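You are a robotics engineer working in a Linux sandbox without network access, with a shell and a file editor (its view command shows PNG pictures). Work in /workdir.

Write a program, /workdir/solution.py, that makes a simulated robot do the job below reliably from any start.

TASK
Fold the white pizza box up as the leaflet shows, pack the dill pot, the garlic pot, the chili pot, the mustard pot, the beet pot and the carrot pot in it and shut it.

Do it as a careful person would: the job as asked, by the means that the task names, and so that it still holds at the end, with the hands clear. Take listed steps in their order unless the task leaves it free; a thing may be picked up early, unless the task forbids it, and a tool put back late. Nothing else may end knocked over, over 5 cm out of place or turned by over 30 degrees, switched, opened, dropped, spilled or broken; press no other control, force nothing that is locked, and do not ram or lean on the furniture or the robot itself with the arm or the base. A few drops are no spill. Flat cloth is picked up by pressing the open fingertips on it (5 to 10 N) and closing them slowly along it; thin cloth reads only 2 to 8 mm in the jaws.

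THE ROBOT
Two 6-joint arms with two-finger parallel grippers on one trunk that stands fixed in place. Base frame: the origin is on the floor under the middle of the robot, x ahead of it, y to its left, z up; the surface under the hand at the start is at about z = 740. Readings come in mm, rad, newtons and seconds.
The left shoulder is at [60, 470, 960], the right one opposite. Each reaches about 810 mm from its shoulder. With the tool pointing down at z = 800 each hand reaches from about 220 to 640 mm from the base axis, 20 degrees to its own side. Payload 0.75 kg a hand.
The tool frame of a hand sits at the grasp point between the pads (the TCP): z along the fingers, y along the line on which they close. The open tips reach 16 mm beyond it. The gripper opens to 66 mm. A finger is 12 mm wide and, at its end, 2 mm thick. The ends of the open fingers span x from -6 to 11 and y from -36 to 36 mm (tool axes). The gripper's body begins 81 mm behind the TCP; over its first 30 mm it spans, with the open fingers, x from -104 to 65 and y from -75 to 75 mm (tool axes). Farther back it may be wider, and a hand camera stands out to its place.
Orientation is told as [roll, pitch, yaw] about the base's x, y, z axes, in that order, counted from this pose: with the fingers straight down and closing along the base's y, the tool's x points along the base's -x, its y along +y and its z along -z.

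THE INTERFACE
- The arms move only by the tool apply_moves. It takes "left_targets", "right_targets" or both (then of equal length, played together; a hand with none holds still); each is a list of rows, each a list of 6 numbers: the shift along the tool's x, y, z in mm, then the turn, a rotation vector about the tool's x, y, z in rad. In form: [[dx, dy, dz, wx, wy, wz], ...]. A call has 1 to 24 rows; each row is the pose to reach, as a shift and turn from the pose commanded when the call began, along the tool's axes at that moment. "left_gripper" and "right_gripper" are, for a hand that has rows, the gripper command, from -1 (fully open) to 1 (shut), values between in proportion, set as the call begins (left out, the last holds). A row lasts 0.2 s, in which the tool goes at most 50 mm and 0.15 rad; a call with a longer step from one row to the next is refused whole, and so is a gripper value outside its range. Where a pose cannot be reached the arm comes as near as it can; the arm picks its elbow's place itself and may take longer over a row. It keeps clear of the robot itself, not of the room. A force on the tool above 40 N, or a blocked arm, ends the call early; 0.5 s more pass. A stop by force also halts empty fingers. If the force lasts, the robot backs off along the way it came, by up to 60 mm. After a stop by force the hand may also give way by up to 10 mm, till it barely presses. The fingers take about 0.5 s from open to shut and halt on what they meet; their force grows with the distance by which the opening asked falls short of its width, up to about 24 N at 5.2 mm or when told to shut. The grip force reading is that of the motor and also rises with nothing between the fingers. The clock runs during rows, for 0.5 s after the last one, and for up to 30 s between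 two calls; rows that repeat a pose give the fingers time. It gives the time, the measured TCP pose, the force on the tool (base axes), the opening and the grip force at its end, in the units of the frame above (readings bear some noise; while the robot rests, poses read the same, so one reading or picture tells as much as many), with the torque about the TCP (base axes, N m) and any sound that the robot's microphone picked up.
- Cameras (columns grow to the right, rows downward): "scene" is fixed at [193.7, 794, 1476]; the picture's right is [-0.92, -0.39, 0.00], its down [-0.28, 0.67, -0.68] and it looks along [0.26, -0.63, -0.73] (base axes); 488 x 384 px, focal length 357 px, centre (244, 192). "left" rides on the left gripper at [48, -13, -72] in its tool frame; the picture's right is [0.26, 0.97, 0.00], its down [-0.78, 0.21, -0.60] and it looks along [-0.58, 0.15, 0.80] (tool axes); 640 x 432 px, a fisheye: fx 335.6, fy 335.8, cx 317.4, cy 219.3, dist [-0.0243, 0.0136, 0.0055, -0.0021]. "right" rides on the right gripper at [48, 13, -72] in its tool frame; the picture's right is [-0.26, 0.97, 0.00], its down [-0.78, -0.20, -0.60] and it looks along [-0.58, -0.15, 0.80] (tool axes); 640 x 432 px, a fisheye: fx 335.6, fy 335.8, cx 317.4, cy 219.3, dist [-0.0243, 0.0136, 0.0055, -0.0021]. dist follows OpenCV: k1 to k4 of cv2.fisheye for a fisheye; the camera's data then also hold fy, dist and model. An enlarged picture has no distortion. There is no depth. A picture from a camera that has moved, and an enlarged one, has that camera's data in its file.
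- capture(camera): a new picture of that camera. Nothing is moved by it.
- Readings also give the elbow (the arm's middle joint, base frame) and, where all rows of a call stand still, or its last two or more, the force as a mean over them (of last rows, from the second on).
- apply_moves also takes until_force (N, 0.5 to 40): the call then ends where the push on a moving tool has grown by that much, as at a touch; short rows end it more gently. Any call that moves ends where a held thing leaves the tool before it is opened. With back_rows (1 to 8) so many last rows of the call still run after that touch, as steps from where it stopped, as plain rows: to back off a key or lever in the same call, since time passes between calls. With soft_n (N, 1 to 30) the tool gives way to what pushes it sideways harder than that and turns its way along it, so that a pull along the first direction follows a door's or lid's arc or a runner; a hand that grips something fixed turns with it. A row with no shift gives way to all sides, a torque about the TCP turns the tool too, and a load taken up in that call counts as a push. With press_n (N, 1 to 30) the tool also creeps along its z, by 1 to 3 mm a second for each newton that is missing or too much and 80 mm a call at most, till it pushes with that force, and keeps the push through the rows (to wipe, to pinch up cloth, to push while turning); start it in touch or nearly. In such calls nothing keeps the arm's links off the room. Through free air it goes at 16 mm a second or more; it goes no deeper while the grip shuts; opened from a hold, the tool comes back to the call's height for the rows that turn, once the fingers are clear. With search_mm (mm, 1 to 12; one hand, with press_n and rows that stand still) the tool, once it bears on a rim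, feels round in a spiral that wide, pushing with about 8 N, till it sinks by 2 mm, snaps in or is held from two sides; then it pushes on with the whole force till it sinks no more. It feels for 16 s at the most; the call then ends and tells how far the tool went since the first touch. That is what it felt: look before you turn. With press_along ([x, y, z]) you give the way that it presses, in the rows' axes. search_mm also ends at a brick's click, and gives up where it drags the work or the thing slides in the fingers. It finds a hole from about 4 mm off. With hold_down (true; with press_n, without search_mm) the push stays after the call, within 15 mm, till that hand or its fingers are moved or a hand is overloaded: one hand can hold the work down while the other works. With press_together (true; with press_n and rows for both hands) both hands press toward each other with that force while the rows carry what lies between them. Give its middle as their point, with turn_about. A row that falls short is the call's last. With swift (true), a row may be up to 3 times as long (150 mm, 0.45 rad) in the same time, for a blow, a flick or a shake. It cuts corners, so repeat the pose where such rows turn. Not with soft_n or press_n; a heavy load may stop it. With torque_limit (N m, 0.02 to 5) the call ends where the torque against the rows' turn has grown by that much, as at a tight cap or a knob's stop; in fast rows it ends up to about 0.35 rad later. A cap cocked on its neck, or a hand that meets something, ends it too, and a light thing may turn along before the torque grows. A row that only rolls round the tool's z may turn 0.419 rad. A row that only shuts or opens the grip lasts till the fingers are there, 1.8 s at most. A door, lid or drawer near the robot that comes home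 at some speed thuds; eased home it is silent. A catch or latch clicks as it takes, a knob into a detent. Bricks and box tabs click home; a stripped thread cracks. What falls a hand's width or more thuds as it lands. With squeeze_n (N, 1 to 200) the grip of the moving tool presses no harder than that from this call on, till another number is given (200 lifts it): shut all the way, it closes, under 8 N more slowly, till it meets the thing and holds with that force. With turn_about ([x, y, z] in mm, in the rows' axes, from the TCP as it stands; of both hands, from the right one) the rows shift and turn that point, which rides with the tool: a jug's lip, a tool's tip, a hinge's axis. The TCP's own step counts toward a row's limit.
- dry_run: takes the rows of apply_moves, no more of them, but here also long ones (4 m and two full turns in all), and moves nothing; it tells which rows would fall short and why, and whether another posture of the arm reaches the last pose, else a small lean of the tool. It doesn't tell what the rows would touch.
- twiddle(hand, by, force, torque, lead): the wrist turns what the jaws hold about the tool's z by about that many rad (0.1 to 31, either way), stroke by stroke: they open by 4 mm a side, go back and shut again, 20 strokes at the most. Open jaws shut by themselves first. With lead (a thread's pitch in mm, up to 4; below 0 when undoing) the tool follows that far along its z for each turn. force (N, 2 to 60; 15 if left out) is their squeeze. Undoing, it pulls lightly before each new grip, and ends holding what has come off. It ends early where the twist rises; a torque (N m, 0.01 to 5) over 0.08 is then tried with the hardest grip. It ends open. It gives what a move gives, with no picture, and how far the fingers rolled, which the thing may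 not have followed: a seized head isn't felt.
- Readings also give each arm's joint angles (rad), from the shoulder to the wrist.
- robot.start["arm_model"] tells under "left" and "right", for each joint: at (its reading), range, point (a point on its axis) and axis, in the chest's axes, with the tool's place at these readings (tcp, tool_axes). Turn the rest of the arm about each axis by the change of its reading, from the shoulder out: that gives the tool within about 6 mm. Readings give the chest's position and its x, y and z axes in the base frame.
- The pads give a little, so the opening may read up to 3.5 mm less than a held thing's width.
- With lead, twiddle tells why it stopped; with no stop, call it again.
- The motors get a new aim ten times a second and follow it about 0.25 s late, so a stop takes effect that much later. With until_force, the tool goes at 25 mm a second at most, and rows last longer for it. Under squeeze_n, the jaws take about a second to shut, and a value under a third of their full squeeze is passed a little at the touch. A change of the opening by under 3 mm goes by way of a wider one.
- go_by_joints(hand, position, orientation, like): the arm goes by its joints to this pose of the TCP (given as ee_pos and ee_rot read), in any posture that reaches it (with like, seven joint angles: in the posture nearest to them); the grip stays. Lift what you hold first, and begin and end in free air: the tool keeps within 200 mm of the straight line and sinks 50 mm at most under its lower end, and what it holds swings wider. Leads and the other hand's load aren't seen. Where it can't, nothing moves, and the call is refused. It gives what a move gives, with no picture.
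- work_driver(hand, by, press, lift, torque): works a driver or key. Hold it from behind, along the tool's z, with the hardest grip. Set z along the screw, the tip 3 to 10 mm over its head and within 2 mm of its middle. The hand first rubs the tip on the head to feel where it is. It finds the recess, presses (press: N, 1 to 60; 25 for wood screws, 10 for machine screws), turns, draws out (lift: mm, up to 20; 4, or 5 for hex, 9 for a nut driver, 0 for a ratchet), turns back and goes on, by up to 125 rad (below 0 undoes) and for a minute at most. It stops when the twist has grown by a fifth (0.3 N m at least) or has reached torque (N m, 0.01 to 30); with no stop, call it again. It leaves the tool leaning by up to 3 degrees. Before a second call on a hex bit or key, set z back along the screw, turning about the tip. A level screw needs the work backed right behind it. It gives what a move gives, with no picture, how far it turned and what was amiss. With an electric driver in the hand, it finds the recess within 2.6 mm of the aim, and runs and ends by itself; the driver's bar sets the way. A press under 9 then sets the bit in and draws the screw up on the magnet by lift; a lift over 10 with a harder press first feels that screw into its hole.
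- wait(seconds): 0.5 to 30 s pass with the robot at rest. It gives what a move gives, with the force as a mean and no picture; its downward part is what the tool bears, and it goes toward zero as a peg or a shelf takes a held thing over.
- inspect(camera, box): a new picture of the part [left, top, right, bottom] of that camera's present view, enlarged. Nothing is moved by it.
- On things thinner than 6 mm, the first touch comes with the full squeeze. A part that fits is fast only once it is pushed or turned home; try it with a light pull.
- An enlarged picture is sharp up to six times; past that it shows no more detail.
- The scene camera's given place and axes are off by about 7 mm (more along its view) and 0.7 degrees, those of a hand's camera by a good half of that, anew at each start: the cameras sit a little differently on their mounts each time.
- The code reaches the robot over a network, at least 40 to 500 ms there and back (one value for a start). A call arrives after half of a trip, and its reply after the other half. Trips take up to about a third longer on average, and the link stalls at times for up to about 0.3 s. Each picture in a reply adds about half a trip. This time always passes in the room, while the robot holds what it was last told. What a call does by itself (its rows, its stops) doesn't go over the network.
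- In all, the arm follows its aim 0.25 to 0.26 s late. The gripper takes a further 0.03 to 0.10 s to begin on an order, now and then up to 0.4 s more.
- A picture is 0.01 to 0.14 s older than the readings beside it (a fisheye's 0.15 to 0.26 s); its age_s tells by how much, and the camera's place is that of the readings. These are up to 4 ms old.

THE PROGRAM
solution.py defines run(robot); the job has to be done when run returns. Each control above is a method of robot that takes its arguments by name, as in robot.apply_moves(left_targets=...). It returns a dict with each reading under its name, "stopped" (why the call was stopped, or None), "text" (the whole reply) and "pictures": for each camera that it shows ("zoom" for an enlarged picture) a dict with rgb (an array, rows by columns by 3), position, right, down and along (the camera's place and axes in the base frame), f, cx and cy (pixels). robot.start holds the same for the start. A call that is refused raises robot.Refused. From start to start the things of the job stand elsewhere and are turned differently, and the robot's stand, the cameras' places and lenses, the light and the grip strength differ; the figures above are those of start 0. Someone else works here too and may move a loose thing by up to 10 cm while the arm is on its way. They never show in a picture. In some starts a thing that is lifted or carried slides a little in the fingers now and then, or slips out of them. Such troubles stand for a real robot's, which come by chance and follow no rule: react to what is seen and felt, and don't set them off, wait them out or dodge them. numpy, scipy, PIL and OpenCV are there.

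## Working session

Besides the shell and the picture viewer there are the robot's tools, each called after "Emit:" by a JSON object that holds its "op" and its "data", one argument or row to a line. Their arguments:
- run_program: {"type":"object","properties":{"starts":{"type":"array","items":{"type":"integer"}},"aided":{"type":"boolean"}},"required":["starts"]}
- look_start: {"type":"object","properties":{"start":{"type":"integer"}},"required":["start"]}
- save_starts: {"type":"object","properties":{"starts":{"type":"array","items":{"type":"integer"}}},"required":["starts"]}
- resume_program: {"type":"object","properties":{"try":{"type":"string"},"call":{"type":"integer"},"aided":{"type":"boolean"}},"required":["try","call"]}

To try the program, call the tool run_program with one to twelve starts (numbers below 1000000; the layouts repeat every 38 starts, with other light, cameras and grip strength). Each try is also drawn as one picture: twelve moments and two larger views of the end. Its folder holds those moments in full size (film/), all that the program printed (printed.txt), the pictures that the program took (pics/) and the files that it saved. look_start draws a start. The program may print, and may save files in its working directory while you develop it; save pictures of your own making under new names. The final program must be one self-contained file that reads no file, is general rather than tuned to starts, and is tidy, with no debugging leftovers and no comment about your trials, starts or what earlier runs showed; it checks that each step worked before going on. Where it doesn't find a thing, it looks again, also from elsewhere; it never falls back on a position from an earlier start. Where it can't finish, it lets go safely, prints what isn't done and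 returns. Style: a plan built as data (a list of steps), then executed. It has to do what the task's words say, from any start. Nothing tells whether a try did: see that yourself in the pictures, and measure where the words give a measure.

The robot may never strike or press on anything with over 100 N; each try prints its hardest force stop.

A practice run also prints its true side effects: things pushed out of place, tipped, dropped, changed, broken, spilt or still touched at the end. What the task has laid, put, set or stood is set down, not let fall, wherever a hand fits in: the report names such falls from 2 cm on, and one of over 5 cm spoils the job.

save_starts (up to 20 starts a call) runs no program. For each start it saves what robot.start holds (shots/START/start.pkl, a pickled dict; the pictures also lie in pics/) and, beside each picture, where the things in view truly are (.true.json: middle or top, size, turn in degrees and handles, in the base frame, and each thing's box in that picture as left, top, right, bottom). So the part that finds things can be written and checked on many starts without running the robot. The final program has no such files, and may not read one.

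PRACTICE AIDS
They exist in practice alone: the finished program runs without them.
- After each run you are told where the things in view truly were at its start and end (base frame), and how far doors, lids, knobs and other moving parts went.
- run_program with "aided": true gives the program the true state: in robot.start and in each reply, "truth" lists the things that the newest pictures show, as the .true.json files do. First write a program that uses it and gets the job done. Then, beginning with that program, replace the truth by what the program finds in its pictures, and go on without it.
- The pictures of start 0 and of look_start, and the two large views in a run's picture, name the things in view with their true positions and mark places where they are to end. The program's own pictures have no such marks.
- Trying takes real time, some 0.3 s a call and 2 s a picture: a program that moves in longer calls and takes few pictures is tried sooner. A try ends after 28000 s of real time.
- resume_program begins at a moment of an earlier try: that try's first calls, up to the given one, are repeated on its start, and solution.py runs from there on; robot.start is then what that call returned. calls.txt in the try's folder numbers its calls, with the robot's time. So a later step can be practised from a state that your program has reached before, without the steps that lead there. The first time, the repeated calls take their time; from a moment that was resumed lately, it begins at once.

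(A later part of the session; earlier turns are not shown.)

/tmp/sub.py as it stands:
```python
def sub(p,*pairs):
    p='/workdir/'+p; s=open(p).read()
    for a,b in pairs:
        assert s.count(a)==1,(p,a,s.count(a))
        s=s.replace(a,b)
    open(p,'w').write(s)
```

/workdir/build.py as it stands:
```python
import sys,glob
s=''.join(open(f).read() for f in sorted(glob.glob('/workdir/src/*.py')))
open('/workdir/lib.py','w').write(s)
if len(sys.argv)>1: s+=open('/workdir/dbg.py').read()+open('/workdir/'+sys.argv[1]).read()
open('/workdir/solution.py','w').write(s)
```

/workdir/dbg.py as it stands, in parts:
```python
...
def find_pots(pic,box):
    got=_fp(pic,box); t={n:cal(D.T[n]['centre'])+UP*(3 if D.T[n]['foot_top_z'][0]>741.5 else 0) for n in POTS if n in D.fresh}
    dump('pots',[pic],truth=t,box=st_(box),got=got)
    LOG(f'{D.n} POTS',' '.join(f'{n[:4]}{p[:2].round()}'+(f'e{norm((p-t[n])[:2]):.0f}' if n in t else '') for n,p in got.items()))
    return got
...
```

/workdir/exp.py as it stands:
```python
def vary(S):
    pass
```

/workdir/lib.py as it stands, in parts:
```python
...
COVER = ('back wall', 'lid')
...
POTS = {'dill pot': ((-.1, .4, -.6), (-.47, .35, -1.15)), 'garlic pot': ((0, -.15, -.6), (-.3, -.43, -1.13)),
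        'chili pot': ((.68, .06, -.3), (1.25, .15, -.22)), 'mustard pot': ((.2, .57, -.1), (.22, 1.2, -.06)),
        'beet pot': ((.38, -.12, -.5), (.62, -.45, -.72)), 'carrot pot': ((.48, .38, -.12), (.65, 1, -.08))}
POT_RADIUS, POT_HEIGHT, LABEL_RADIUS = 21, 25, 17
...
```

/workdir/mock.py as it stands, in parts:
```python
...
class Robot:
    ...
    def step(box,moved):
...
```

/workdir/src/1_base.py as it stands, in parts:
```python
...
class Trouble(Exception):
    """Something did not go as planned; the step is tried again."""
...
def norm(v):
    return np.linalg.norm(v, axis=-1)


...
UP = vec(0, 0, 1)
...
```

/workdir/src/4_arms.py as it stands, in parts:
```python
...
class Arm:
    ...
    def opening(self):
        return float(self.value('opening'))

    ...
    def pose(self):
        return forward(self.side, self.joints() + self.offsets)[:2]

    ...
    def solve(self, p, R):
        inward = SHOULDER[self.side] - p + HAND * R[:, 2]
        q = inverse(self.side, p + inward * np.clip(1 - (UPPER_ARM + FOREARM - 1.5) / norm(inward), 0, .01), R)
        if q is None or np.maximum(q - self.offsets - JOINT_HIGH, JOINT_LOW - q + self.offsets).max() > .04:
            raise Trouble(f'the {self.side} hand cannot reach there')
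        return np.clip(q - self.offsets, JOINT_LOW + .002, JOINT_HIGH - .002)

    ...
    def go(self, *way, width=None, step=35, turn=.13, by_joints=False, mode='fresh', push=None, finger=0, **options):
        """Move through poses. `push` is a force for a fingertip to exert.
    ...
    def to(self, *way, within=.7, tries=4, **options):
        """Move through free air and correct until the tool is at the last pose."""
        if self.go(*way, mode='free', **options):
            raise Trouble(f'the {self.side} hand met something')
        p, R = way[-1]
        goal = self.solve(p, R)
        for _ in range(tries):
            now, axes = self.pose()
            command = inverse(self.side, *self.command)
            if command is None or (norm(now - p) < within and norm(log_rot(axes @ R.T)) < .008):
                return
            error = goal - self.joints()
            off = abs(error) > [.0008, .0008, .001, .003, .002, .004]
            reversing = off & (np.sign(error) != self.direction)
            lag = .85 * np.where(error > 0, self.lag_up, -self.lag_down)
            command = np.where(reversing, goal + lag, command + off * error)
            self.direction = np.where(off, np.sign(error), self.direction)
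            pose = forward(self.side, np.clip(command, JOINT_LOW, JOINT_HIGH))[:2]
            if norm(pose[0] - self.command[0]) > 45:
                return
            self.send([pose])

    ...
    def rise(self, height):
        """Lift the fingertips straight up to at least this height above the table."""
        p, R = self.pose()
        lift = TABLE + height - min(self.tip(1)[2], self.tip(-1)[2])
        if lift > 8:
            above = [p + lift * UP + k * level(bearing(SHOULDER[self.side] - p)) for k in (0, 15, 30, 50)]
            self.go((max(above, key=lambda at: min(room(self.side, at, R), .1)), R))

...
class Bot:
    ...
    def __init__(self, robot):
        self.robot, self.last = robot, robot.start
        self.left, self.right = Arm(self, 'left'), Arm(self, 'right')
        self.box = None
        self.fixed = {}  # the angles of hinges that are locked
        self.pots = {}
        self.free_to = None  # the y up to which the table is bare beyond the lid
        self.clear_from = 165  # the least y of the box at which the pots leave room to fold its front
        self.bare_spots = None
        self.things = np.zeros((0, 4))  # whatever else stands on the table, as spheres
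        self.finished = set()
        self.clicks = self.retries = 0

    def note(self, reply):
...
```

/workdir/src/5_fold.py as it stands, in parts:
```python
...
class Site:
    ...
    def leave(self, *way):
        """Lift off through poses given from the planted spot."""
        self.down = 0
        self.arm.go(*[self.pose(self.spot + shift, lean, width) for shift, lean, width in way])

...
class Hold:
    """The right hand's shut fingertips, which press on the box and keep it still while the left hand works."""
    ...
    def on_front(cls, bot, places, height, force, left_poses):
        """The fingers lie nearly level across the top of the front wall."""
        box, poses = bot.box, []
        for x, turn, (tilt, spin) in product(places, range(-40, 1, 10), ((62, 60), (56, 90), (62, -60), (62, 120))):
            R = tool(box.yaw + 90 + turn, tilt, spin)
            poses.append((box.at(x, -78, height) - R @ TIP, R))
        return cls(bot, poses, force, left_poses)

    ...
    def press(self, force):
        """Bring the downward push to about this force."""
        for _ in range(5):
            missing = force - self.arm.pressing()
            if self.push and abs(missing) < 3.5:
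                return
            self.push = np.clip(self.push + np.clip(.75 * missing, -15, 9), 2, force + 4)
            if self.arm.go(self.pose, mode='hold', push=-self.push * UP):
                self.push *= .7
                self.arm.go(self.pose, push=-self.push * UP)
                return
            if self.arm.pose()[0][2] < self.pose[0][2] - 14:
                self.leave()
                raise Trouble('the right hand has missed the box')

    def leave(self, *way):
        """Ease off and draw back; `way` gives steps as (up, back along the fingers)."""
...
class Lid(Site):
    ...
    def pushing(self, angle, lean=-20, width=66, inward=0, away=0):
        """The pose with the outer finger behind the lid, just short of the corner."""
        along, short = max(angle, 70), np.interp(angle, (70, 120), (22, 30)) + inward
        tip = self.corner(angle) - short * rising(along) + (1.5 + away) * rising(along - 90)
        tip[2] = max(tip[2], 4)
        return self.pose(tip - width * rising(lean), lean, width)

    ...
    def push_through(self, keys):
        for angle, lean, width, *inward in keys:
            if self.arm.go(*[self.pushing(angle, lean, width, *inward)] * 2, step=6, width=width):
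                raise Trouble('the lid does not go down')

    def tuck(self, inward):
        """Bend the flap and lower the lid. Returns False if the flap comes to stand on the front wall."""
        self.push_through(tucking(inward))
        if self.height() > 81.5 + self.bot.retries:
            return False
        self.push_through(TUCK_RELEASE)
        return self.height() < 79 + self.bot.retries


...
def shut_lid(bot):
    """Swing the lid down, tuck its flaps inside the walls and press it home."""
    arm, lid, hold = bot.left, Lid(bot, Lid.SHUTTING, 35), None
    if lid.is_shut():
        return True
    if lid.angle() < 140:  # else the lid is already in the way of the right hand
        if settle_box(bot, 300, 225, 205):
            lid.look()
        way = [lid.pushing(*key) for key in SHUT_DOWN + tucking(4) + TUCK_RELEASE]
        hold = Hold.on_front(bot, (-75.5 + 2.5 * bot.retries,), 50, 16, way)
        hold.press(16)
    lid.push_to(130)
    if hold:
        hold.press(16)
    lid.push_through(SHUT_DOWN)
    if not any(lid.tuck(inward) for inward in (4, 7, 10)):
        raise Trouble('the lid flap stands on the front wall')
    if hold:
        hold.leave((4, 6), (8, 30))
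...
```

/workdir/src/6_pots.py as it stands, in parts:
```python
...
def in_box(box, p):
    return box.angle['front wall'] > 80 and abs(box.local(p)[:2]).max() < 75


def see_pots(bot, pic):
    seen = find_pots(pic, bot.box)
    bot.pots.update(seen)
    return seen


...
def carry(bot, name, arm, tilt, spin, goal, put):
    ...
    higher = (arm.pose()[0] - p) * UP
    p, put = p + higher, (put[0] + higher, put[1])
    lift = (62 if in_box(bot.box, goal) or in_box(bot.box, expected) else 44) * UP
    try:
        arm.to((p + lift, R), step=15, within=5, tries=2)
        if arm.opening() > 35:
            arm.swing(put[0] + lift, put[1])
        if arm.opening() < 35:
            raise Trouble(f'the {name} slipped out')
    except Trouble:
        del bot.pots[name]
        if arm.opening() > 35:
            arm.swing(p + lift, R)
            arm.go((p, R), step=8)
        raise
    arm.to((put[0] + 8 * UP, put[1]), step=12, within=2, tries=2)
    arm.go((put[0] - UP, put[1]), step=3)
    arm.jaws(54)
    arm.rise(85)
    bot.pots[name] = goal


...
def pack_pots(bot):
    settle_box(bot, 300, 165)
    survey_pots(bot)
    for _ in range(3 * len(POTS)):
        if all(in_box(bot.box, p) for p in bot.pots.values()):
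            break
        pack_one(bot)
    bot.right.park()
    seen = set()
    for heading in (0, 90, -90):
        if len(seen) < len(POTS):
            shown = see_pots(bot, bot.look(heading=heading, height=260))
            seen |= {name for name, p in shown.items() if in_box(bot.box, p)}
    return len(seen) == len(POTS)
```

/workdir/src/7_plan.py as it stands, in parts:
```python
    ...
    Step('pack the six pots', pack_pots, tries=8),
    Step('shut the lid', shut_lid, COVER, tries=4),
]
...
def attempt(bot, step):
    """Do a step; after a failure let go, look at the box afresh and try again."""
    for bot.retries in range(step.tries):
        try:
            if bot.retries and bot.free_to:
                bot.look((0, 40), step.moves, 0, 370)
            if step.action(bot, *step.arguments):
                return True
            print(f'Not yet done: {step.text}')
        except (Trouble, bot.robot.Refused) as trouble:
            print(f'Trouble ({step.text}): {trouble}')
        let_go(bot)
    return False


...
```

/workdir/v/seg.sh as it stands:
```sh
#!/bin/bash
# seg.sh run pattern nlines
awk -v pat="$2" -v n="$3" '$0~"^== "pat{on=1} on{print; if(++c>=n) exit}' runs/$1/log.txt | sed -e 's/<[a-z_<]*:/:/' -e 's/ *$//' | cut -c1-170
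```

```bash
cd /workdir; cat > /tmp/e.py <<'EOF'
import sys; sys.path.insert(0,'/tmp')
from sub import sub
sub('src/6_pots.py',
('''    seen = find_pots(pic, bot.box)
    bot.pots.update(seen)
''','''    """Note the pots that a picture shows. A packed pot is known by its place, which is surer than its colour."""
    packed, seen = {name: p for name, p in bot.pots.items() if in_box(bot.box, p)}, {}
    for name, p in find_pots(pic, bot.box).items():
        if name not in packed or in_box(bot.box, p):
            seen[next((other for other, q in packed.items() if norm(p - q) < POT_RADIUS), name)] = p
    bot.pots.update(seen)
'''),
('''            raise Trouble(f'the {name} slipped out')
    except Trouble:
        del bot.pots[name]
        if arm.opening() > 35:
''','''            raise Trouble(f'the {name} slipped out')
        arm.to((put[0] + 8 * UP, put[1]), step=12, tries=0)
        if arm.pose()[0][2] > put[0][2] + 18:
            raise Trouble(f'something is in the way of the {name}')
    except Trouble:
        del bot.pots[name]
        if arm.opening() > 35:
            arm.rise(70)
'''),
('''    arm.to((put[0] + 8 * UP, put[1]), step=12, within=2, tries=2)
    arm.go((put[0] - UP''','''    arm.correct(put[0] + 8 * UP, put[1], within=2, tries=2)
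    arm.go((put[0] - UP'''),
('''    return len(seen) == len(POTS)''','''    bot.pots = {name: bot.pots[name] for name in seen}
    return len(seen) == len(POTS)'''),
)
sub('src/4_arms.py',
('''        p, R = way[-1]
        goal = self.solve(p, R)
''','''        self.correct(*way[-1], within, tries)

    def correct(self, p, R, within, tries):
        goal = self.solve(p, R)
'''))
EOF
python /tmp/e.py; python build.py exp.py; for s in 79 86; do echo "--- $s"; v/seg.sh 062_start$s "shut the" 150 | grep -E "push_through|shut_lid|>>|press|__init|push_to|TRACK" | head -62 | cut -c1-150; done
```

```text
--- 79
1642 TRACK 1 1.65 ok bw,l [396.6 152.7] -6.9 fw=89 wt=82 iw=98 bw=45 l=11 lf=73 ls=88 lfe=90 lbe=87 llw=94 rs=88 rfe=90 rbe=89 rlw=89 ERR [-0.1  1.4] 
1653 TRACK 1 1.42 ok  [410.7 204.2] -6.5 fw=89 wt=82 iw=98 bw=44 l=12 lf=73 ls=89 lfe=90 lbe=86 llw=94 rs=89 rfe=90 rbe=89 rlw=89 ERR [-0.1  1.5] 0.2 
1657 TRACK 1 1.59 ok bw,l [410.5 204.3] -6.6 fw=90 wt=82 iw=98 bw=44 l=11 lf=73 ls=89 lfe=90 lbe=87 llw=94 rs=88 rfe=90 rbe=89 rlw=89 ERR [-0.4  1.5] 
1664 __init__: R -170 110 53 w 0/25 F -3 0 3 | 42 15 74 94 90 89 89 87 89 89 | -2 -0 -0
1665 press: R -170 110 50 w 0/25 F -3 2 13 | 42 15 74 94 90 89 89 87 89 90 | -2 -0 -0
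1668 push_to: A -109 0 204 B -47 0 182 ph -20 w 66/1 F 1 3 1 | 42 24 74 94 90 89 89 87 89 90 | -1 -1 -0
1669 push_to: A -148 -1 180 B -86 -0 158 ph -20 w 66/1 F 2 3 1 | 42 38 74 94 90 89 89 87 89 90 | -1 -1 0
1670 press: R -169 110 49 w 0/25 F -3 1 15 | 42 38 74 94 90 89 89 87 89 91 | -1 -1 0
1671 push_through: A -164 -1 160 B -100 -0 144 ph -14 w 66/0 F 2 3 0 | 42 46 74 94 90 89 89 87 89 90 | -1 -1 0
1672 push_through: A -177 -1 139 B -112 -0 131 ph -7 w 66/1 F 3 3 1 | 42 54 74 94 90 89 89 87 89 90 | -1 -1 0
1673 push_through: A -187 -1 116 B -122 -0 116 ph 0 w 66/0 F 3 4 -1 | 42 61 74 94 90 89 89 87 89 90 | -1 -1 0
1674 push_through: A -195 -1 80 B -131 -1 94 ph 12 w 66/0 F 4 3 2 | 42 61 73 94 90 89 89 87 89 90 | -1 -1 0
1675 push_through: A -187 1 80 B -133 1 96 ph 16 w 56/0 F 3 4 -0 | 42 71 73 94 90 89 89 87 89 90 | -3 -3 -1
1676 push_through: A -181 1 83 B -140 1 99 ph 21 w 44/1 F -0 1 3 | 42 72 76 94 90 89 89 87 89 90 | -2 -2 -0
1677 push_through: A -166 2 83 B -139 2 101 ph 34 w 32/0 F 2 3 1 | 42 72 77 94 90 89 89 87 89 90 | 7 14 5
1678 push_through: A -167 2 79 B -140 2 98 ph 34 w 33/3 F -2 1 15 | 42 72 77 94 90 90 89 87 89 90 | 7 14 5
1679 push_through: A -168 1 78 B -140 2 97 ph 34 w 34/6 F 2 6 19 | 42 72 76 94 90 90 89 87 89 90 | 7 14 5
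1680 push_through: A -169 1 77 B -140 2 97 ph 34 w 34/9 F 2 8 24 | 42 72 76 94 90 90 89 87 89 90 | 7 14 5
1681 push_through: A -195 -1 80 B -131 -0 95 ph 12 w 66/0 F -2 -2 4 | 42 72 76 94 90 90 89 87 89 90 | 8 14 5
1682 push_through: A -186 1 81 B -133 1 96 ph 16 w 56/0 F 3 4 0 | 42 72 78 94 90 90 89 87 89 90 | 7 12 4
1683 push_through: A -174 2 80 B -133 2 97 ph 22 w 44/0 F 4 5 0 | 42 76 78 94 90 90 89 87 89 90 | 7 11 4
1684 push_through: A -162 2 81 B -135 2 99 ph 34 w 32/0 F -0 1 4 | 42 76 79 93 90 90 89 87 89 90 | 11 20 6
1685 push_through: A -164 1 78 B -136 1 96 ph 34 w 33/3 F 2 7 14 | 42 76 79 93 90 90 89 87 89 89 | 11 20 6
1686 push_through: A -164 1 76 B -136 1 96 ph 34 w 34/8 F 6 10 21 | 42 76 79 93 90 90 89 87 89 89 | 11 20 6
1687 push_through: A -164 1 76 B -136 1 96 ph 35 w 34/7 F 1 6 24 | 42 76 78 93 90 90 89 87 89 89 | 11 20 6
1688 push_through: A -195 -1 81 B -130 0 95 ph 12 w 66/0 F -1 -2 3 | 42 76 79 93 90 90 89 87 89 90 | 11 20 7
1689 push_through: A -186 1 80 B -133 1 96 ph 16 w 56/0 F 4 5 -0 | 42 76 81 93 90 90 89 87 89 90 | 9 16 5
1690 push_through: A -174 1 80 B -133 1 96 ph 22 w 44/0 F 4 5 -0 | 42 76 82 93 90 90 89 87 89 90 | 8 14 5
1691 push_through: A -159 1 80 B -132 1 98 ph 34 w 32/1 F -0 2 5 | 42 76 80 93 90 90 89 87 89 90 | 13 23 8
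1692 push_through: A -160 1 77 B -133 1 95 ph 34 w 33/2 F 1 5 13 | 42 76 80 93 90 90 89 87 89 90 | 13 24 8
1693 push_through: A -161 1 76 B -133 1 95 ph 34 w 34/5 F 2 7 19 | 42 76 79 93 90 90 89 87 89 89 | 13 24 8
1694 push_through: A -162 1 75 B -134 1 94 ph 35 w 34/9 F 9 13 25 | 42 76 79 93 90 90 89 87 89 89 | 13 23 8
>> Trouble (shut the lid): the lid flap stands on the front wall
1710 TRACK 1 0.33 no bw,l [398.1 212.6] 4.9 fw=91 wt=82 iw=98 bw=44 l=56 lf=71 ls=89 lfe=90 lbe=87 llw=94 rs=89 rfe=90 rbe=89 rlw=89 ERR [ 0.8 -0.3] -
1713 TRACK 2 0.77 no bw,l [398.5 211.2] 4.9 fw=92 wt=82 iw=98 bw=47 l=51 lf=70 ls=88 lfe=90 lbe=87 llw=94 rs=90 rfe=90 rbe=89 rlw=87 ERR [ 1.2 -1.7] -
1716 TRACK 3 1.25 ok bw,l [398. 212.] 4.8 fw=91 wt=82 iw=98 bw=48 l=50 lf=70 ls=89 lfe=90 lbe=85 llw=92 rs=88 rfe=82 rbe=86 rlw=87 ERR [ 0.8 -0.8] -0.
1719 TRACK 1 1.32 ok bw,l [398.1 214.4] 4.9 fw=90 wt=82 iw=98 bw=53 l=46 lf=69 ls=90 lfe=90 lbe=88 llw=93 rs=88 rfe=90 rbe=89 rlw=89 ERR [1.  1.5] 0.0
1732 TRACK 1 1.62 ok  [413.5 215.9] -5.4 fw=89 wt=82 iw=98 bw=53 l=45 lf=69 ls=90 lfe=90 lbe=88 llw=94 rs=88 rfe=90 rbe=90 rlw=90 ERR [-0.9  1.5] -0.1
1736 TRACK 1 1.40 ok bw,l [414.4 216.4] -5.4 fw=89 wt=82 iw=98 bw=53 l=44 lf=67 ls=90 lfe=90 lbe=88 llw=94 rs=88 rfe=90 rbe=90 rlw=90 ERR [0.1 2.1] -0
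1741 __init__: R -170 107 51 w 0/25 F -3 1 1 | 50 48 74 93 90 90 90 88 89 89 | -2 0 0
1742 press: R -169 106 51 w 0/26 F -7 2 17 | 50 48 74 93 90 90 90 88 89 91 | -2 0 0
1745 push_to: A -137 -12 191 B -75 -11 168 ph -20 w 66/1 F 8 6 12 | 50 60 74 93 89 90 90 88 89 90 | -6 -9 -3
1746 push_through: A -143 -19 178 B -79 -16 162 ph -14 w 66/1 F 11 4 18 | 50 59 74 93 88 90 90 88 89 90 | -7 -11 -3
1747 push_through: A -155 -22 162 B -90 -19 154 ph -7 w 66/0 F 7 1 14 | 50 59 74 93 92 91 90 88 89 90 | -11 -16 -5
1748 push_through: A -188 -1 117 B -123 -1 117 ph 0 w 66/0 F 3 3 0 | 50 67 74 93 90 91 90 88 89 90 | -11 -16 -5
1749 push_through: A -197 -0 82 B -133 0 96 ph 12 w 66/0 F 4 5 0 | 50 75 74 93 90 91 90 88 89 90 | -11 -16 -5
1750 push_through: A -188 0 82 B -134 0 98 ph 16 w 56/1 F 4 4 0 | 50 75 75 93 90 91 90 88 89 90 | -11 -16 -5
1751 push_through: A -178 2 82 B -137 2 98 ph 21 w 44/0 F 2 5 0 | 50 76 90 93 90 91 90 88 89 90 | -11 -16 -5
1752 push_through: A -163 3 79 B -136 3 97 ph 34 w 33/1 F 1 3 1 | 50 76 114 93 90 91 90 88 89 89 | -4 -8 -2
1753 push_through: A -165 1 69 B -138 1 87 ph 34 w 32/0 F 1 4 1 | 50 80 115 93 90 91 90 88 89 89 | -4 -8 -2
1754 push_through: A -165 2 65 B -138 2 83 ph 35 w 32/1 F 0 3 2 | 50 81 116 93 90 91 90 88 89 89 | -4 -8 -2
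1755 push_through: A -166 0 58 B -140 -0 76 ph 34 w 32/2 F 1 3 2 | 50 83 114 93 90 91 90 88 89 89 | -4 -8 -2
1756 push_through: A -178 0 64 B -137 1 71 ph 10 w 42/1 F -2 -4 1 | 50 85 111 93 90 91 90 88 89 89 | -4 -8 -2
1757 push_through: A -180 -0 78 B -137 -0 71 ph -10 w 44/0 F -1 -3 0 | 50 85 112 93 90 91 90 88 89 89 | -4 -8 -2
1762 shut_lid: A -183 -2 77 B -140 -2 69 ph -10 w 44/0 F 3 3 1 | 50 86 91 93 90 91 92 88 89 89 | -5 -6 -1
1763 shut_lid: A -185 -1 59 B -141 -0 51 ph -10 w 44/0 F 1 -1 2 | 50 93 87 93 90 91 92 88 89 89 | -5 -6 -2
1764 shut_lid: A -183 1 53 B -140 1 45 ph -10 w 44/0 F -0 -3 12 | 50 95 85 93 90 91 92 88 89 89 | -5 -6 -2
1766 shut_lid: A -183 2 55 B -140 2 47 ph -10 w 44/0 F -1 -1 -1 | 50 95 85 93 90 91 92 88 89 89 | -5 -5 -2
1767 shut_lid: A -181 4 54 B -138 4 47 ph -9 w 44/0 F -2 -4 -2 | 50 95 85 93 90 91 92 88 89 89 | -5 -5 -2
1768 shut_lid: A -183 3 64 B -139 2 57 ph -9 w 44/0 F 0 -0 -3 | 50 95 85 93 90 91 92 88 89 89 | -5 -5 -2
1769 shut_lid: A -184 3 80 B -141 3 72 ph -10 w 44/0 F -0 0 -2 | 50 95 85 93 90 91 92 88 89 89 | -5 -5 -2
1770 shut_lid: A -183 2 109 B -139 3 101 ph -9 w 44/0 F -1 -1 -3 | 50 95 85 93 90 91 92 88 89 89 | -5 -5 -2
--- 86
1575 TRACK 1 1.79 ok bw,l [403.6 162. ] -6.3 fw=91 wt=82 iw=98 bw=43 l=13 lf=73 ls=89 lfe=90 lbe=89 llw=93 rs=88 rfe=90 rbe=90 rlw=87 ERR [0.5 1.8] -0
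1585 TRACK 1 1.62 ok  [409.6 202.4] -6.5 fw=90 wt=82 iw=98 bw=43 l=13 lf=73 ls=89 lfe=90 lbe=89 llw=93 rs=89 rfe=90 rbe=90 rlw=87 ERR [-0.   1.8] -0.1
1589 TRACK 1 2.07 ok bw,l [409.6 202.1] -6.6 fw=91 wt=82 iw=98 bw=43 l=13 lf=73 ls=89 lfe=90 lbe=89 llw=93 rs=89 rfe=90 rbe=89 rlw=87 ERR [0.5 1.5] -0
1597 __init__: R -169 111 52 w 0/16 F -3 0 1 | 42 15 73 92 88 90 89 89 90 89 | -1 0 0
1598 press: R -168 112 52 w 0/16 F -3 1 15 | 42 15 73 92 88 90 89 89 90 90 | -1 0 0
1601 push_to: A -108 -2 205 B -45 -1 182 ph -20 w 66/0 F 2 2 0 | 42 24 73 92 88 90 89 89 90 90 | -1 0 0
1602 push_to: A -149 -2 180 B -86 -2 158 ph -20 w 66/0 F 2 3 1 | 42 38 73 92 88 90 89 89 90 90 | -1 0 0
1603 push_through: A -163 -1 160 B -99 -1 144 ph -14 w 66/0 F 2 3 1 | 42 46 73 92 88 90 89 89 90 90 | -1 0 0
1604 push_through: A -177 -2 138 B -111 -2 130 ph -7 w 66/0 F 3 4 1 | 42 54 73 92 88 90 89 89 90 90 | -1 0 0
1605 push_through: A -185 -3 116 B -119 -2 116 ph 0 w 66/0 F 3 3 1 | 42 61 73 92 88 90 89 89 90 90 | -1 0 0
1606 push_through: A -195 -1 79 B -131 -0 93 ph 12 w 66/0 F 3 4 -0 | 42 72 73 92 88 90 89 89 90 90 | -1 0 0
1607 push_through: A -185 1 81 B -131 1 96 ph 16 w 56/0 F 3 3 2 | 42 70 73 92 88 90 89 89 90 90 | -1 0 0
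1608 push_through: A -175 2 79 B -134 2 96 ph 22 w 44/0 F 3 4 1 | 42 74 85 92 88 90 89 89 90 90 | -1 0 0
1609 push_through: A -161 4 76 B -135 3 95 ph 35 w 32/1 F 2 4 1 | 42 77 111 92 88 90 89 89 90 90 | -1 0 0
1610 push_through: A -163 1 67 B -137 1 86 ph 35 w 32/0 F 3 5 1 | 42 80 111 92 88 90 89 89 90 90 | -1 0 0
1611 push_through: A -164 2 57 B -134 2 78 ph 35 w 36/1 F -4 -3 2 | 42 83 111 92 88 90 89 89 90 90 | -1 0 0
1612 push_through: A -164 3 54 B -134 3 75 ph 35 w 36/1 F -4 -4 0 | 42 84 108 92 88 90 89 89 90 90 | 1 3 1  !! stopped in row 2 (left hand): the held 
>> Trouble (shut the lid): the lid does not go down
1630 TRACK 1 1.40 ok bw,l [408.4 211.4] -4.7 fw=90 wt=82 iw=98 bw=85 l=85 lf=73 ls=92 lfe=90 lbe=89 llw=93 rs=90 rfe=90 rbe=89 rlw=87 ERR [1.2 1.1] -0
1633 TRACK 1 1.35 ok bw,l [408.2 210.5] -4.7 fw=91 wt=82 iw=98 bw=85 l=85 lf=71 ls=93 lfe=90 lbe=89 llw=93 rs=90 rfe=90 rbe=89 rlw=87 ERR [0.9 0.2] -0
1636 push_to: A -151 1 181 B -89 1 159 ph -20 w 66/0 F 2 3 0 | 86 84 91 91 88 90 90 89 89 89 | -0 1 0
1637 push_through: A -167 0 161 B -103 1 145 ph -14 w 66/0 F 2 2 -0 | 86 84 91 91 88 90 90 89 89 89 | -0 1 0
1638 push_through: A -179 -1 139 B -114 -0 131 ph -7 w 66/0 F -0 2 -1 | 86 84 91 91 88 90 90 89 89 89 | -0 1 0
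1639 push_through: A -189 0 117 B -123 0 117 ph 0 w 66/0 F 2 4 -0 | 86 84 91 91 88 90 90 89 89 89 | -0 1 0
1640 push_through: A -198 -0 81 B -133 -0 95 ph 12 w 66/0 F 2 3 -0 | 86 84 91 91 88 90 90 89 89 89 | -0 1 0
1641 push_through: A -187 -0 81 B -133 -0 97 ph 16 w 56/0 F 3 4 0 | 86 84 91 91 88 90 90 89 89 89 | -0 1 0
1642 push_through: A -174 0 80 B -134 0 96 ph 22 w 44/0 F 2 3 -0 | 86 84 91 91 88 90 90 89 89 89 | -0 1 0
1643 push_through: A -156 1 77 B -130 1 95 ph 35 w 32/0 F 4 3 0 | 86 85 91 91 88 90 90 89 89 89 | 4 3 0
1644 push_through: A -158 -1 68 B -132 -1 86 ph 35 w 32/0 F 3 3 1 | 86 88 90 91 88 90 90 89 89 89 | 4 3 0
1645 push_through: A -160 -1 62 B -134 -1 80 ph 35 w 32/0 F 4 2 1 | 86 90 89 91 88 90 90 89 89 89 | 4 3 0
1646 push_through: A -162 -2 56 B -136 -2 74 ph 35 w 32/0 F 5 5 2 | 86 92 88 91 88 90 90 89 89 89 | 4 3 0
1647 push_through: A -179 0 60 B -138 0 68 ph 11 w 42/0 F -4 -4 -1 | 86 94 86 91 88 90 90 89 89 89 | 3 2 0
1648 push_through: A -181 1 77 B -138 2 69 ph -10 w 44/0 F -2 -3 -1 | 86 94 86 91 88 90 90 89 89 89 | 3 2 0
1649 shut_lid: A -182 -0 75 B -139 -0 68 ph -10 w 44/0 F 1 1 1 | 86 94 86 91 88 90 90 89 89 89 | 3 2 0
1650 shut_lid: A -183 1 57 B -140 1 50 ph -10 w 44/0 F 0 0 0 | 86 94 86 91 88 90 90 89 89 89 | 3 2 0
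1651 shut_lid: A -183 3 53 B -140 3 45 ph -10 w 44/0 F 0 -0 10 | 86 95 85 91 88 90 90 89 89 89 | 3 2 0
1653 shut_lid: A -183 2 55 B -140 2 47 ph -10 w 43/0 F -0 -1 -2 | 86 95 85 91 88 90 90 89 89 89 | 3 2 0
1654 shut_lid: A -181 4 54 B -138 4 47 ph -9 w 43/0 F -2 -3 -2 | 86 95 85 91 88 90 90 89 89 89 | 3 2 0
1655 shut_lid: A -182 4 63 B -139 4 56 ph -9 w 43/0 F -0 0 -1 | 86 95 85 91 88 90 90 89 89 89 | 3 2 0
1656 shut_lid: A -182 3 76 B -139 3 70 ph -9 w 43/0 F -0 -1 -2 | 86 95 85 91 88 90 90 89 89 89 | 3 2 0
1657 shut_lid: A -182 4 107 B -139 4 100 ph -9 w 43/0 F -1 -0 -3 | 86 95 85 91 88 90 90 89 89 89 | 3 2 0
1658 shut_lid: A -181 4 166 B -138 4 159 ph -9 w 43/0 F 0 -0 -2 | 86 95 85 91 88 90 90 89 89 89 | 3 2 0
1662 TRACK 1 2.76 ok bw,l [406.6 213.2] -4.6 fw=92 wt=82 iw=98 bw=88 l=94 lf=88 ls=93 lfe=90 lbe=89 llw=93 rs=93 rfe=90 rbe=89 rlw=87 ERR [ 0.2 -0.1] 
1666 TRACK 1 2.86 ok bw,l [406.7 214. ] -4.6 fw=91 wt=82 iw=98 bw=88 l=94 lf=88 ls=93 lfe=90 lbe=89 llw=93 rs=94 rfe=90 rbe=89 rlw=87 ERR [0.3 0.6] -0
>> The box is folded, packed and shut.
```

```bash
cd /workdir; v/seg.sh 062_start82 "shut the" 70 | grep -E " R |>>|TRACK" | head -40 | cut -c1-170; for d in runs/062_start*; do echo -n "$(basename $d) "; awk '/^== shut the/{on=1} on' $d/log.txt | grep -E "__init__<on_front|press<shut" | awk '{printf "%s,%s,%s/%s ", $4,$5,$6,$12}'; grep "^cal right" $d/log.txt | cut -c1-50; done
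```

```text
1585 TRACK 1 1.61 ok bw,l [401.3 166.4] -6.8 fw=90 wt=82 iw=98 bw=46 l=10 lf=73 ls=89 lfe=90 lbe=90 llw=93 rs=87 rfe=90 rbe=87 rlw=90 ERR [-2.1 -0.5] -0.6 wt-5 iw+6 l-4 0
1597 TRACK 1 1.48 ok  [410.2 202.7] -7.7 fw=90 wt=82 iw=98 bw=44 l=11 lf=73 ls=89 lfe=90 lbe=89 llw=93 rs=88 rfe=90 rbe=86 rlw=90 ERR [-1.4 -1.6] -0.5 wt-5 iw+6 0.1s
1601 TRACK 1 1.69 ok bw,l [408.4 203.4] -7.6 fw=90 wt=82 iw=98 bw=45 l=10 lf=73 ls=89 lfe=90 lbe=90 llw=93 rs=87 rfe=90 rbe=87 rlw=90 ERR [-2.4 -1.2] -0.5 wt-5 iw+6 bw+4 
1602 swing: R -496 -90 250 w 0/19 F -3 1 0 | 42 14 73 91 90 89 89 90 86 89 | 2 -3 0
1603 swing: R -286 -9 209 w 0/19 F -3 1 0 | 42 14 73 91 90 89 89 90 86 89 | 2 -3 0
1604 swing: R -199 128 129 w 0/18 F -1 0 0 | 42 14 73 91 90 89 89 90 86 89 | 2 -3 0
1605 to: R -169 110 66 w 0/18 F -3 0 1 | 42 14 73 91 90 89 89 90 86 89 | 2 -3 0
1606 to: R -171 109 64 w 0/18 F 4 -1 -2 | 42 14 73 91 90 89 89 90 86 89 | 2 -3 0
1607 to: R -170 110 64 w 0/18 F 3 -2 -2 | 42 14 73 91 90 89 89 90 86 89 | 2 -3 0
1608 to: R -171 111 63 w 0/18 F 1 -0 -3 | 42 14 73 91 90 89 89 90 86 89 | 2 -3 0
1609 __init__: R -168 112 57 w 0/18 F -3 1 3 | 42 14 73 91 90 89 89 90 86 89 | 2 -3 0
1610 press: R -173 116 33 w 0/19 F 1 0 1 | 42 14 73 91 90 90 89 90 86 89 | 3 -3 2
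1611 leave: R -173 114 34 w 0/18 F -0 1 -2 | 42 14 73 91 90 90 89 90 86 89 | 3 -3 2
1612 leave: R -204 129 109 w 0/19 F 2 -1 -3 | 42 14 73 91 90 90 89 90 86 89 | 3 -3 2
1613 swing: R -360 -61 216 w 66/0 F 3 -1 -2 | 42 14 73 91 90 90 89 90 86 89 | 3 -3 2
1614 swing: R -559 -69 238 w 66/0 F 2 -2 0 | 41 14 73 91 90 90 89 90 86 89 | 3 -4 2
1615 swing: R -624 47 265 w 66/0 F 2 -3 0 | 41 14 73 91 90 90 89 90 86 89 | 3 -4 2
>> Trouble (shut the lid): the right hand has missed the box
1619 TRACK 1 1.63 ok bw,l [413.5 203.7] -5.9 fw=90 wt=82 iw=98 bw=44 l=9 lf=76 ls=90 lfe=90 lbe=91 llw=91 rs=89 rfe=90 rbe=87 rlw=88 ERR [-2.1 -0.6] -0.4 wt-5 iw+6 l-5 1.
1622 TRACK 1 1.60 ok bw,l [413.1 203. ] -5.9 fw=90 wt=82 iw=98 bw=45 l=9 lf=74 ls=90 lfe=90 lbe=90 llw=93 rs=87 rfe=90 rbe=86 rlw=89 ERR [-1.8 -1.4] -0.4 wt-5 iw+6 bw+4 l
1623 swing: R -357 -54 237 w 0/19 F -3 2 -1 | 41 14 73 91 90 90 89 90 86 89 | 2 -2 0
1624 swing: R -199 124 128 w 0/20 F -3 1 2 | 41 14 73 91 90 90 89 90 86 89 | 2 -2 0
1625 to: R -172 107 66 w 0/19 F -3 1 1 | 41 14 73 91 90 90 89 90 86 89 | 2 -2 0
1626 to: R -170 106 66 w 0/19 F -3 1 2 | 41 14 73 91 90 90 89 90 86 89 | 2 -2 0
1627 to: R -170 108 64 w 0/20 F 1 -0 -2 | 41 14 73 91 90 90 89 90 86 89 | 2 -2 0
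1628 to: R -171 110 62 w 0/19 F 3 -0 -1 | 41 14 73 91 90 90 89 90 86 89 | 2 -2 0
1629 __init__: R -168 108 59 w 0/20 F -3 2 4 | 41 14 73 91 90 90 89 90 86 89 | 2 -2 0
1630 press: R -168 107 58 w 0/19 F -3 3 17 | 41 14 73 91 90 90 89 90 86 90 | 2 -2 0
1647 leave: R -167 107 58 w 0/19 F -4 3 6 | 41 85 91 91 90 90 89 90 86 90 | 2 -2 0
1648 leave: R -200 126 128 w 0/20 F 4 -0 -2 | 41 85 91 91 90 90 89 90 86 89 | -1 5 2
1649 swing: R -566 -61 246 w 66/0 F 2 -3 -0 | 41 85 91 91 90 90 89 90 86 89 | -1 5 2
062_start76 -519,-81,251/1 -298,-16,214/0 -201,129,128/2 -172,110,64/2 -168,111,66/1 -170,110,65/-2 -171,111,63/-1 -169,111,54/2 -169,110,53/14 cal right 5 [ 0.1 -1.6  2.4  0.1 -1.2  1.8] [417.8
062_start77 cal right 4 [ 0.2  0.1 -0.1 -0.3  0.   0.5] [365.2
062_start78 -525,-81,252/-0 -307,-25,222/2 -201,127,129/1 -171,110,64/2 -171,109,64/0 -168,111,68/-1 -171,111,64/-1 -170,110,54/2 -169,110,52/16 cal right 5 [-0.1 -0.1  0.1 -0.6  0.5  0.3] [452.2
062_start79 -524,-79,252/0 -306,-23,218/1 -199,127,130/1 -170,111,64/2 -170,109,65/0 -170,111,65/-1 -170,110,53/3 -170,110,50/13 -169,110,49/15 -374,-61,237/1 -200,127,128/2 -171,107,65/2 -170,107,66/2 -170,107,51/1 -169,106,51/17 cal right 4 [ 0.2  2.  -3.1 -1.6  1.5 -1.4] [396.5
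062_start80 -519,-80,252/0 -297,-14,215/0 -200,129,128/0 -172,109,64/1 -168,110,67/2 -170,109,66/-0 -170,112,65/-1 -170,112,52/2 -169,111,52/16 cal right 5 [-0.2 -0.3  0.4  0.8 -0.8  1.4] [418.5
062_start81 -531,-77,250/-0 -313,-29,221/0 -199,128,132/1 -171,108,65/2 -169,110,65/-1 -170,112,63/-2 -170,111,65/-1 -169,109,55/4 -168,108,55/15 cal right 5 [-1.  -1.   1.1  1.3  2.  -0. ] [482.2
062_start82 -496,-90,250/0 -286,-9,209/0 -199,128,129/0 -169,110,66/1 -171,109,64/-2 -170,110,64/-2 -171,111,63/-3 -168,112,57/3 -173,116,33/1 -173,114,34/-2 -204,129,109/-3 -357,-54,237/-1 -199,124,128/2 -172,107,66/1 -170,106,66/2 -170,108,64/-2 -171,110,62/-1 -168,108,59/4 -168,107,58/17 cal right 5 [ 1.  -2.4  3.4  0.2 -0.7  1.5] [382.7
062_start83 -518,-81,253/1 -298,-15,214/1 -201,131,127/-0 -170,111,65/2 -171,107,66/2 -169,111,65/-1 -169,114,64/-2 -169,112,54/4 -168,111,54/16 cal right 5 [ 0.8  0.3 -0.2 -0.9 -0.6  1.1] [495.7
062_start84 -510,-83,253/0 -293,-12,214/0 -200,128,129/1 -169,111,66/1 -170,110,52/1 -169,110,52/14 cal right 4 [-0.6 -0.2 -0.   1.7  1.4  3.7] [438.8
062_start85 cal right 5 [-0.5 -1.   1.4  1.7 -0.6 -4. ] [448.8
062_start86 -516,-81,253/-0 -296,-16,216/2 -200,128,129/1 -170,111,66/2 -170,108,66/1 -170,110,64/1 -171,112,61/-2 -169,111,52/1 -168,112,52/15 cal right 4 [-0.4 -0.1  0.3 -0.7  0.8  1.6] [361.9
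062_start87 -523,-80,252/-0 -303,-23,218/0 -198,128,130/1 -170,110,65/1 -168,110,54/2 -168,110,51/16 cal right 4 [-0.8 -0.1 -0.   1.4 -0.1 -1.5] [383.7
```

```bash
cd /workdir; sed -n 1,60p src/2_box.py; for d in runs/06[0-2]_start*; do echo -n "$(basename $d) "; awk '/^== shut the/{on=1} on' $d/log.txt | grep -E "press<shut" | head -1| awk '{printf "R %s,%s,%s/%s ", $4,$5,$6,$12}';  awk '/^== shut the/{on=1} on' $d/log.txt | grep -E "push_through.*ph (2[0-3]|3[3-6]) " | head -2 | awk '{printf " | A %s z%s F %s %s %s lid %s flap %s box %s %s %s", $4,$6,$16,$17,$18,$21,$22,$31,$32,$33}'; echo; done
```

```text
# ----------------------------------------------------------------------------------------------------------- the box

# A panel hangs on its parent by a hinge through `hinge`; `facing` points across it. All is given for the flat blank.
Panel = namedtuple('Panel', 'parent hinge facing corners')
CARD = 3.0


def both_halves(*corners):
    return list(corners) + [(-x, y) for x, y in corners[::-1]]


def blank_panels():
    panels = {
        'base': Panel(None, (0, 0), 0, both_halves((86.5, -91.7), (86.5, 91.6))),
        'front wall': Panel('base', (0, -91.7), -90, both_halves((87.7, -139.6), (87.7, -91.7))),
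        'wall top': Panel('front wall', (0, -139.6), -90, both_halves((85.5, -146.4), (85.5, -139.6))),
        'inner wall': Panel('wall top', (0, -146.4), -90, both_halves((80.7, -191.5), (83.6, -146.4))),
        'back wall': Panel('base', (0, 91.6), 90, both_halves((86, 91.6), (86, 140.1))),
        'lid': Panel('back wall', (0, 140.1), 90, both_halves((82.3, 140.1), (82.3, 310.4))),
        'lid flap': Panel('lid', (0, 310.4), 90, both_halves((78.2, 310.4), (65.5, 353.3)))}
    for side, m in (('left', -1), ('right', 1)):
        for name, parent, hinge, facing, corners in (
                ('side', 'base', (86.5, 0), 90 - 90 * m,
                 ((86.5, -88.2), (134.35, -88.2), (134.35, 88.2), (86.5, 88.2))),
                ('front ear', f'{side} side', (110, -88.2), -90,
                 ((89, -147.3), (122.5, -147.3), (132.45, -127), (132.45, -88.2), (89, -88.2))),
                ('back ear', f'{side} side', (110, 88.2), 90,
                 ((89, 88.2), (132.45, 88.2), (132.45, 124), (122.5, 144.4), (89, 144.4))),
                ('lid wing', 'lid', (82.3, 240), 90 - 90 * m,
                 ((82.3, 146.3), (90, 148), (98, 153.2), (106, 162), (114, 174.3), (121.8, 190), (121.8, 291.3),
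                  (82.3, 306.5)))):
            corners = [(m * x, y) for x, y in corners[::m]]
            panels[f'{side} {name}'] = Panel(parent, (m * hinge[0], hinge[1]), facing, corners)
    return panels


PANELS = blank_panels()
HINGES = tuple(PANELS)[1:]
SIDES = {'left side': -1, 'right side': 1}
FRONT = ('front wall', 'wall top', 'inner wall')
COVER = ('back wall', 'lid')


def inside(corners, xy):
    """How far points lie within a convex polygon whose corners run anticlockwise."""
    corners = np.array(corners)
    along = np.roll(corners, -1, 0) - corners
    inward = along[:, ::-1] * [-1, 1] / norm(along)[:, None]
    return (xy @ inward.T - (corners * inward).sum(1)).min(-1)


def spread_over(corners, step, margin=0):
    """Points spread over a panel of the flat blank."""
    low, high = np.min(corners, 0) + margin, np.max(corners, 0) - margin
    xy = np.array(list(product(*(np.linspace(a, b, int(abs(b - a) / step) + 2) for a, b in zip(low, high)))))
    xy = xy[inside(corners, xy) > margin - .1]
    return np.c_[xy, np.full(len(xy), CARD / 2)]


060_start43 R -169,110,53/16  | A -176 z82 F 2 3 1 lid 72 flap 83 box -1 -2 -1 | A -164 z81 F 2 4 2 lid 76 flap 100 box -0 -2 -0
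060_start45 R -167,111,55/15  | A -175 z83 F 3 3 1 lid 70 flap 86 box -1 -0 -0 | A -171 z75 F 4 4 1 lid 75 flap 92 box -1 -0 -0
060_start46 R -169,111,52/14  | A -175 z82 F 3 3 1 lid 74 flap 84 box -1 -1 -0 | A -165 z81 F 2 4 1 lid 76 flap 102 box -1 -1 -0
060_start50 R -168,112,51/14  | A -176 z79 F 3 4 0 lid 74 flap 83 box -1 -1 0 | A -164 z79 F 2 5 0 lid 77 flap 100 box 1 1 1
060_start51 R -169,114,52/16  | A -175 z79 F 3 4 1 lid 73 flap 83 box -1 1 -0 | A -165 z78 F -0 3 2 lid 77 flap 101 box -1 1 -0
060_start53 R -167,111,54/15  | A -176 z82 F 2 3 2 lid 76 flap 76 box -1 1 -0 | A -167 z80 F 1 3 1 lid 76 flap 97 box -1 1 -0
060_start58 R -168,112,51/14  | A -176 z80 F 3 3 0 lid 73 flap 83 box 0 -2 0 | A -165 z79 F 2 4 1 lid 77 flap 100 box 0 -2 0
060_start59 R -168,111,53/14  | A -175 z80 F 3 4 -0 lid 76 flap 84 box -2 -0 0 | A -171 z73 F 3 4 1 lid 77 flap 95 box -2 -0 0
060_start66 R -169,111,53/16  | A -175 z80 F 2 3 1 lid 74 flap 83 box -0 -1 -0 | A -164 z80 F 0 4 -0 lid 77 flap 104 box -0 -1 -0
060_start69 R -169,111,51/15  | A -176 z83 F 2 3 1 lid 75 flap 74 box 1 -1 0 | A -166 z82 F 1 3 1 lid 76 flap 94 box 1 -1 0
060_start72 R -169,110,54/17  | A -176 z82 F 3 4 1 lid 73 flap 82 box -1 -1 0 | A -172 z73 F 1 2 1 lid 76 flap 91 box -1 -1 0
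060_start75 R -168,113,53/14  | A -175 z82 F 3 3 0 lid 70 flap 85 box -0 -1 0 | A -170 z75 F 2 3 0 lid 76 flap 90 box -0 -1 0
061_start38 R -168,110,52/14  | A -175 z85 F 3 4 1 lid 71 flap 83 box -0 -1 0 | A -161 z81 F 2 4 2 lid 76 flap 109 box -0 -1 0
061_start39 R -168,113,51/14  | A -175 z79 F 2 2 0 lid 75 flap 83 box -1 -0 -0 | A -161 z77 F 1 3 1 lid 77 flap 110 box -1 -0 -0
061_start40 R -169,112,52/15  | A -176 z83 F 2 4 1 lid 71 flap 84 box -0 -1 -0 | A -161 z81 F -4 -2 3 lid 76 flap 108 box -0 -1 -0
061_start41 R -169,111,50/16  | A -176 z82 F 3 4 1 lid 72 flap 82 box -1 -2 -0 | A -163 z78 F 2 5 1 lid 76 flap 106 box -1 -2 -0
061_start44 R -174,118,32/-0  | A -176 z82 F 3 3 1 lid 72 flap 84 box 0 -3 -0 | A -161 z78 F 3 5 2 lid 76 flap 110 box 0 -2 -0
061_start45 R -168,111,55/14  | A -175 z81 F 3 4 1 lid 73 flap 82 box -1 -0 -0 | A -169 z81 F 4 5 1 lid 73 flap 90 box -1 -0 -0
061_start49 R -168,112,52/13  | A -174 z80 F 3 3 0 lid 75 flap 84 box -2 -1 -0 | A -161 z77 F 2 4 2 lid 77 flap 111 box -2 -1 0
061_start53 R -168,112,54/18  | A -177 z83 F 3 3 1 lid 71 flap 80 box -1 -1 -1 | A -164 z80 F 2 4 2 lid 76 flap 102 box -1 -1 -1
061_start54 R -169,111,52/15  | A -174 z81 F 2 3 1 lid 73 flap 84 box -0 -1 -0 | A -159 z78 F -1 2 1 lid 76 flap 108 box 3 3 1
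061_start69 R -170,112,50/14  | A -175 z81 F 4 3 1 lid 74 flap 84 box -1 -3 0 | A -161 z80 F 3 4 1 lid 76 flap 111 box -1 -2 0
061_start72 R -169,111,54/17  | A -175 z81 F 4 4 1 lid 73 flap 83 box -1 -1 -0 | A -170 z81 F 5 5 0 lid 73 flap 90 box -1 -1 -0
061_start75 R -168,112,52/14  | A -176 z82 F 3 3 1 lid 70 flap 81 box -0 -2 0 | A -170 z83 F 4 4 1 lid 70 flap 88 box -0 -2 0
062_start76 R -169,110,53/14  | A -176 z83 F 3 3 1 lid 71 flap 83 box -1 -1 -0 | A -161 z80 F 3 5 1 lid 76 flap 107 box -0 -1 0
062_start77 
062_start78 R -169,110,52/16  | A -175 z81 F 2 4 -1 lid 73 flap 84 box -0 -3 -0 | A -161 z77 F 2 5 1 lid 76 flap 111 box -0 -3 -0
062_start79 R -170,110,50/13  | A -181 z83 F -0 1 3 lid 72 flap 76 box -2 -2 -0 | A -166 z83 F 2 3 1 lid 72 flap 77 box 7 14 5
062_start80 R -169,111,52/16  | A -176 z82 F 4 4 0 lid 71 flap 82 box 0 -2 -0 | A -162 z79 F 2 5 0 lid 76 flap 106 box 0 -2 -0
062_start81 R -168,108,55/15  | A -176 z81 F 2 4 0 lid 72 flap 83 box -1 -2 -0 | A -161 z80 F 3 3 3 lid 76 flap 109 box -1 -2 -0
062_start82 R -173,116,33/1  | A -177 z83 F 3 4 1 lid 71 flap 82 box 2 -2 0 | A -163 z80 F -0 3 1 lid 76 flap 105 box 2 -2 0
062_start83 R -168,111,54/16  | A -176 z82 F 2 3 1 lid 71 flap 82 box -1 -1 -0 | A -161 z79 F 2 5 1 lid 76 flap 106 box -1 -1 0
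062_start84 R -169,110,52/14  | A -175 z82 F 3 4 2 lid 71 flap 82 box -1 -1 0 | A -162 z78 F 2 4 2 lid 76 flap 104 box -1 -1 0
062_start85 
062_start86 R -168,112,52/15  | A -175 z79 F 3 4 1 lid 74 flap 85 box -1 0 0 | A -161 z76 F 2 4 1 lid 77 flap 111 box -1 0 0
062_start87 R -168,110,51/16  | A -175 z82 F 3 3 2 lid 73 flap 83 box -0 -2 -0 | A -161 z78 F -4 -2 2 lid 77 flap 110 box -0 -1 -0
```

```bash
cd /workdir; cat > /tmp/e.py <<'EOF'
import sys; sys.path.insert(0,'/tmp')
from sub import sub
sub('src/5_fold.py',
('''            if self.arm.go(*[self.pushing(angle, lean, width, *inward)] * 2, step=6, width=width):
                raise''','''            way = [self.pushing(angle, lean, width, *inward)] * 2
            stop = self.arm.go(*way, step=6, width=width)
            if stop and ('force' in stop or self.arm.go(*way, step=6, width=width)):
                raise'''),
('''                self.leave()
                raise Trouble('the right hand has missed''','''                self.arm.bot.misses += 1
                self.leave()
                raise Trouble('the right hand has missed'''),
('''        hold = Hold.on_front(bot, (-75.5 + 2.5 * bot.retries,), 50, 16, way)
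''','''        corner = -77.5 + 5 * bot.misses - 2 * bot.retries  # farther in after a miss, else farther from the flap
        hold = Hold.on_front(bot, (corner,), 50, 16, way)
'''))
sub('src/4_arms.py',("        self.clicks = self.retries = 0\n","        self.clicks = 0\n        self.retries = self.misses = 0  # this step's failed tries, and those in which the right hand missed the box\n"))
sub('src/7_plan.py',("    for bot.retries in range(step.tries):\n","    bot.misses = 0\n    for bot.retries in range(step.tries):\n"),("shut_lid, COVER, tries=4","shut_lid, COVER, tries=6"))
sub('src/5_fold.py',("81.5 + self.bot.retries","81.5 + self.bot.retries / 2"),("79 + self.bot.retries","79 + self.bot.retries / 2"))
EOF
python /tmp/e.py; python build.py exp.py; awk 'length>120' src/*.py; python mock.py 31 7 2>&1 | tail -4
```

```text
The box is folded, packed and shut.
31 calls 1174 pics 95 sim 2411 gap 19 ['roll_front', 'attempt'] r0 l0> r0 l0> r0 l0> r20 l0> r0 l0> r28 l0> 11s
The box is folded, packed and shut.
7 calls 1170 pics 96 sim 2382 gap 32 ['shut_lid', 'attempt'] r20 r20 r0 l0> r0 l0> l28 l0> r10 l0> r20 l0> r36 l0> 12s
```

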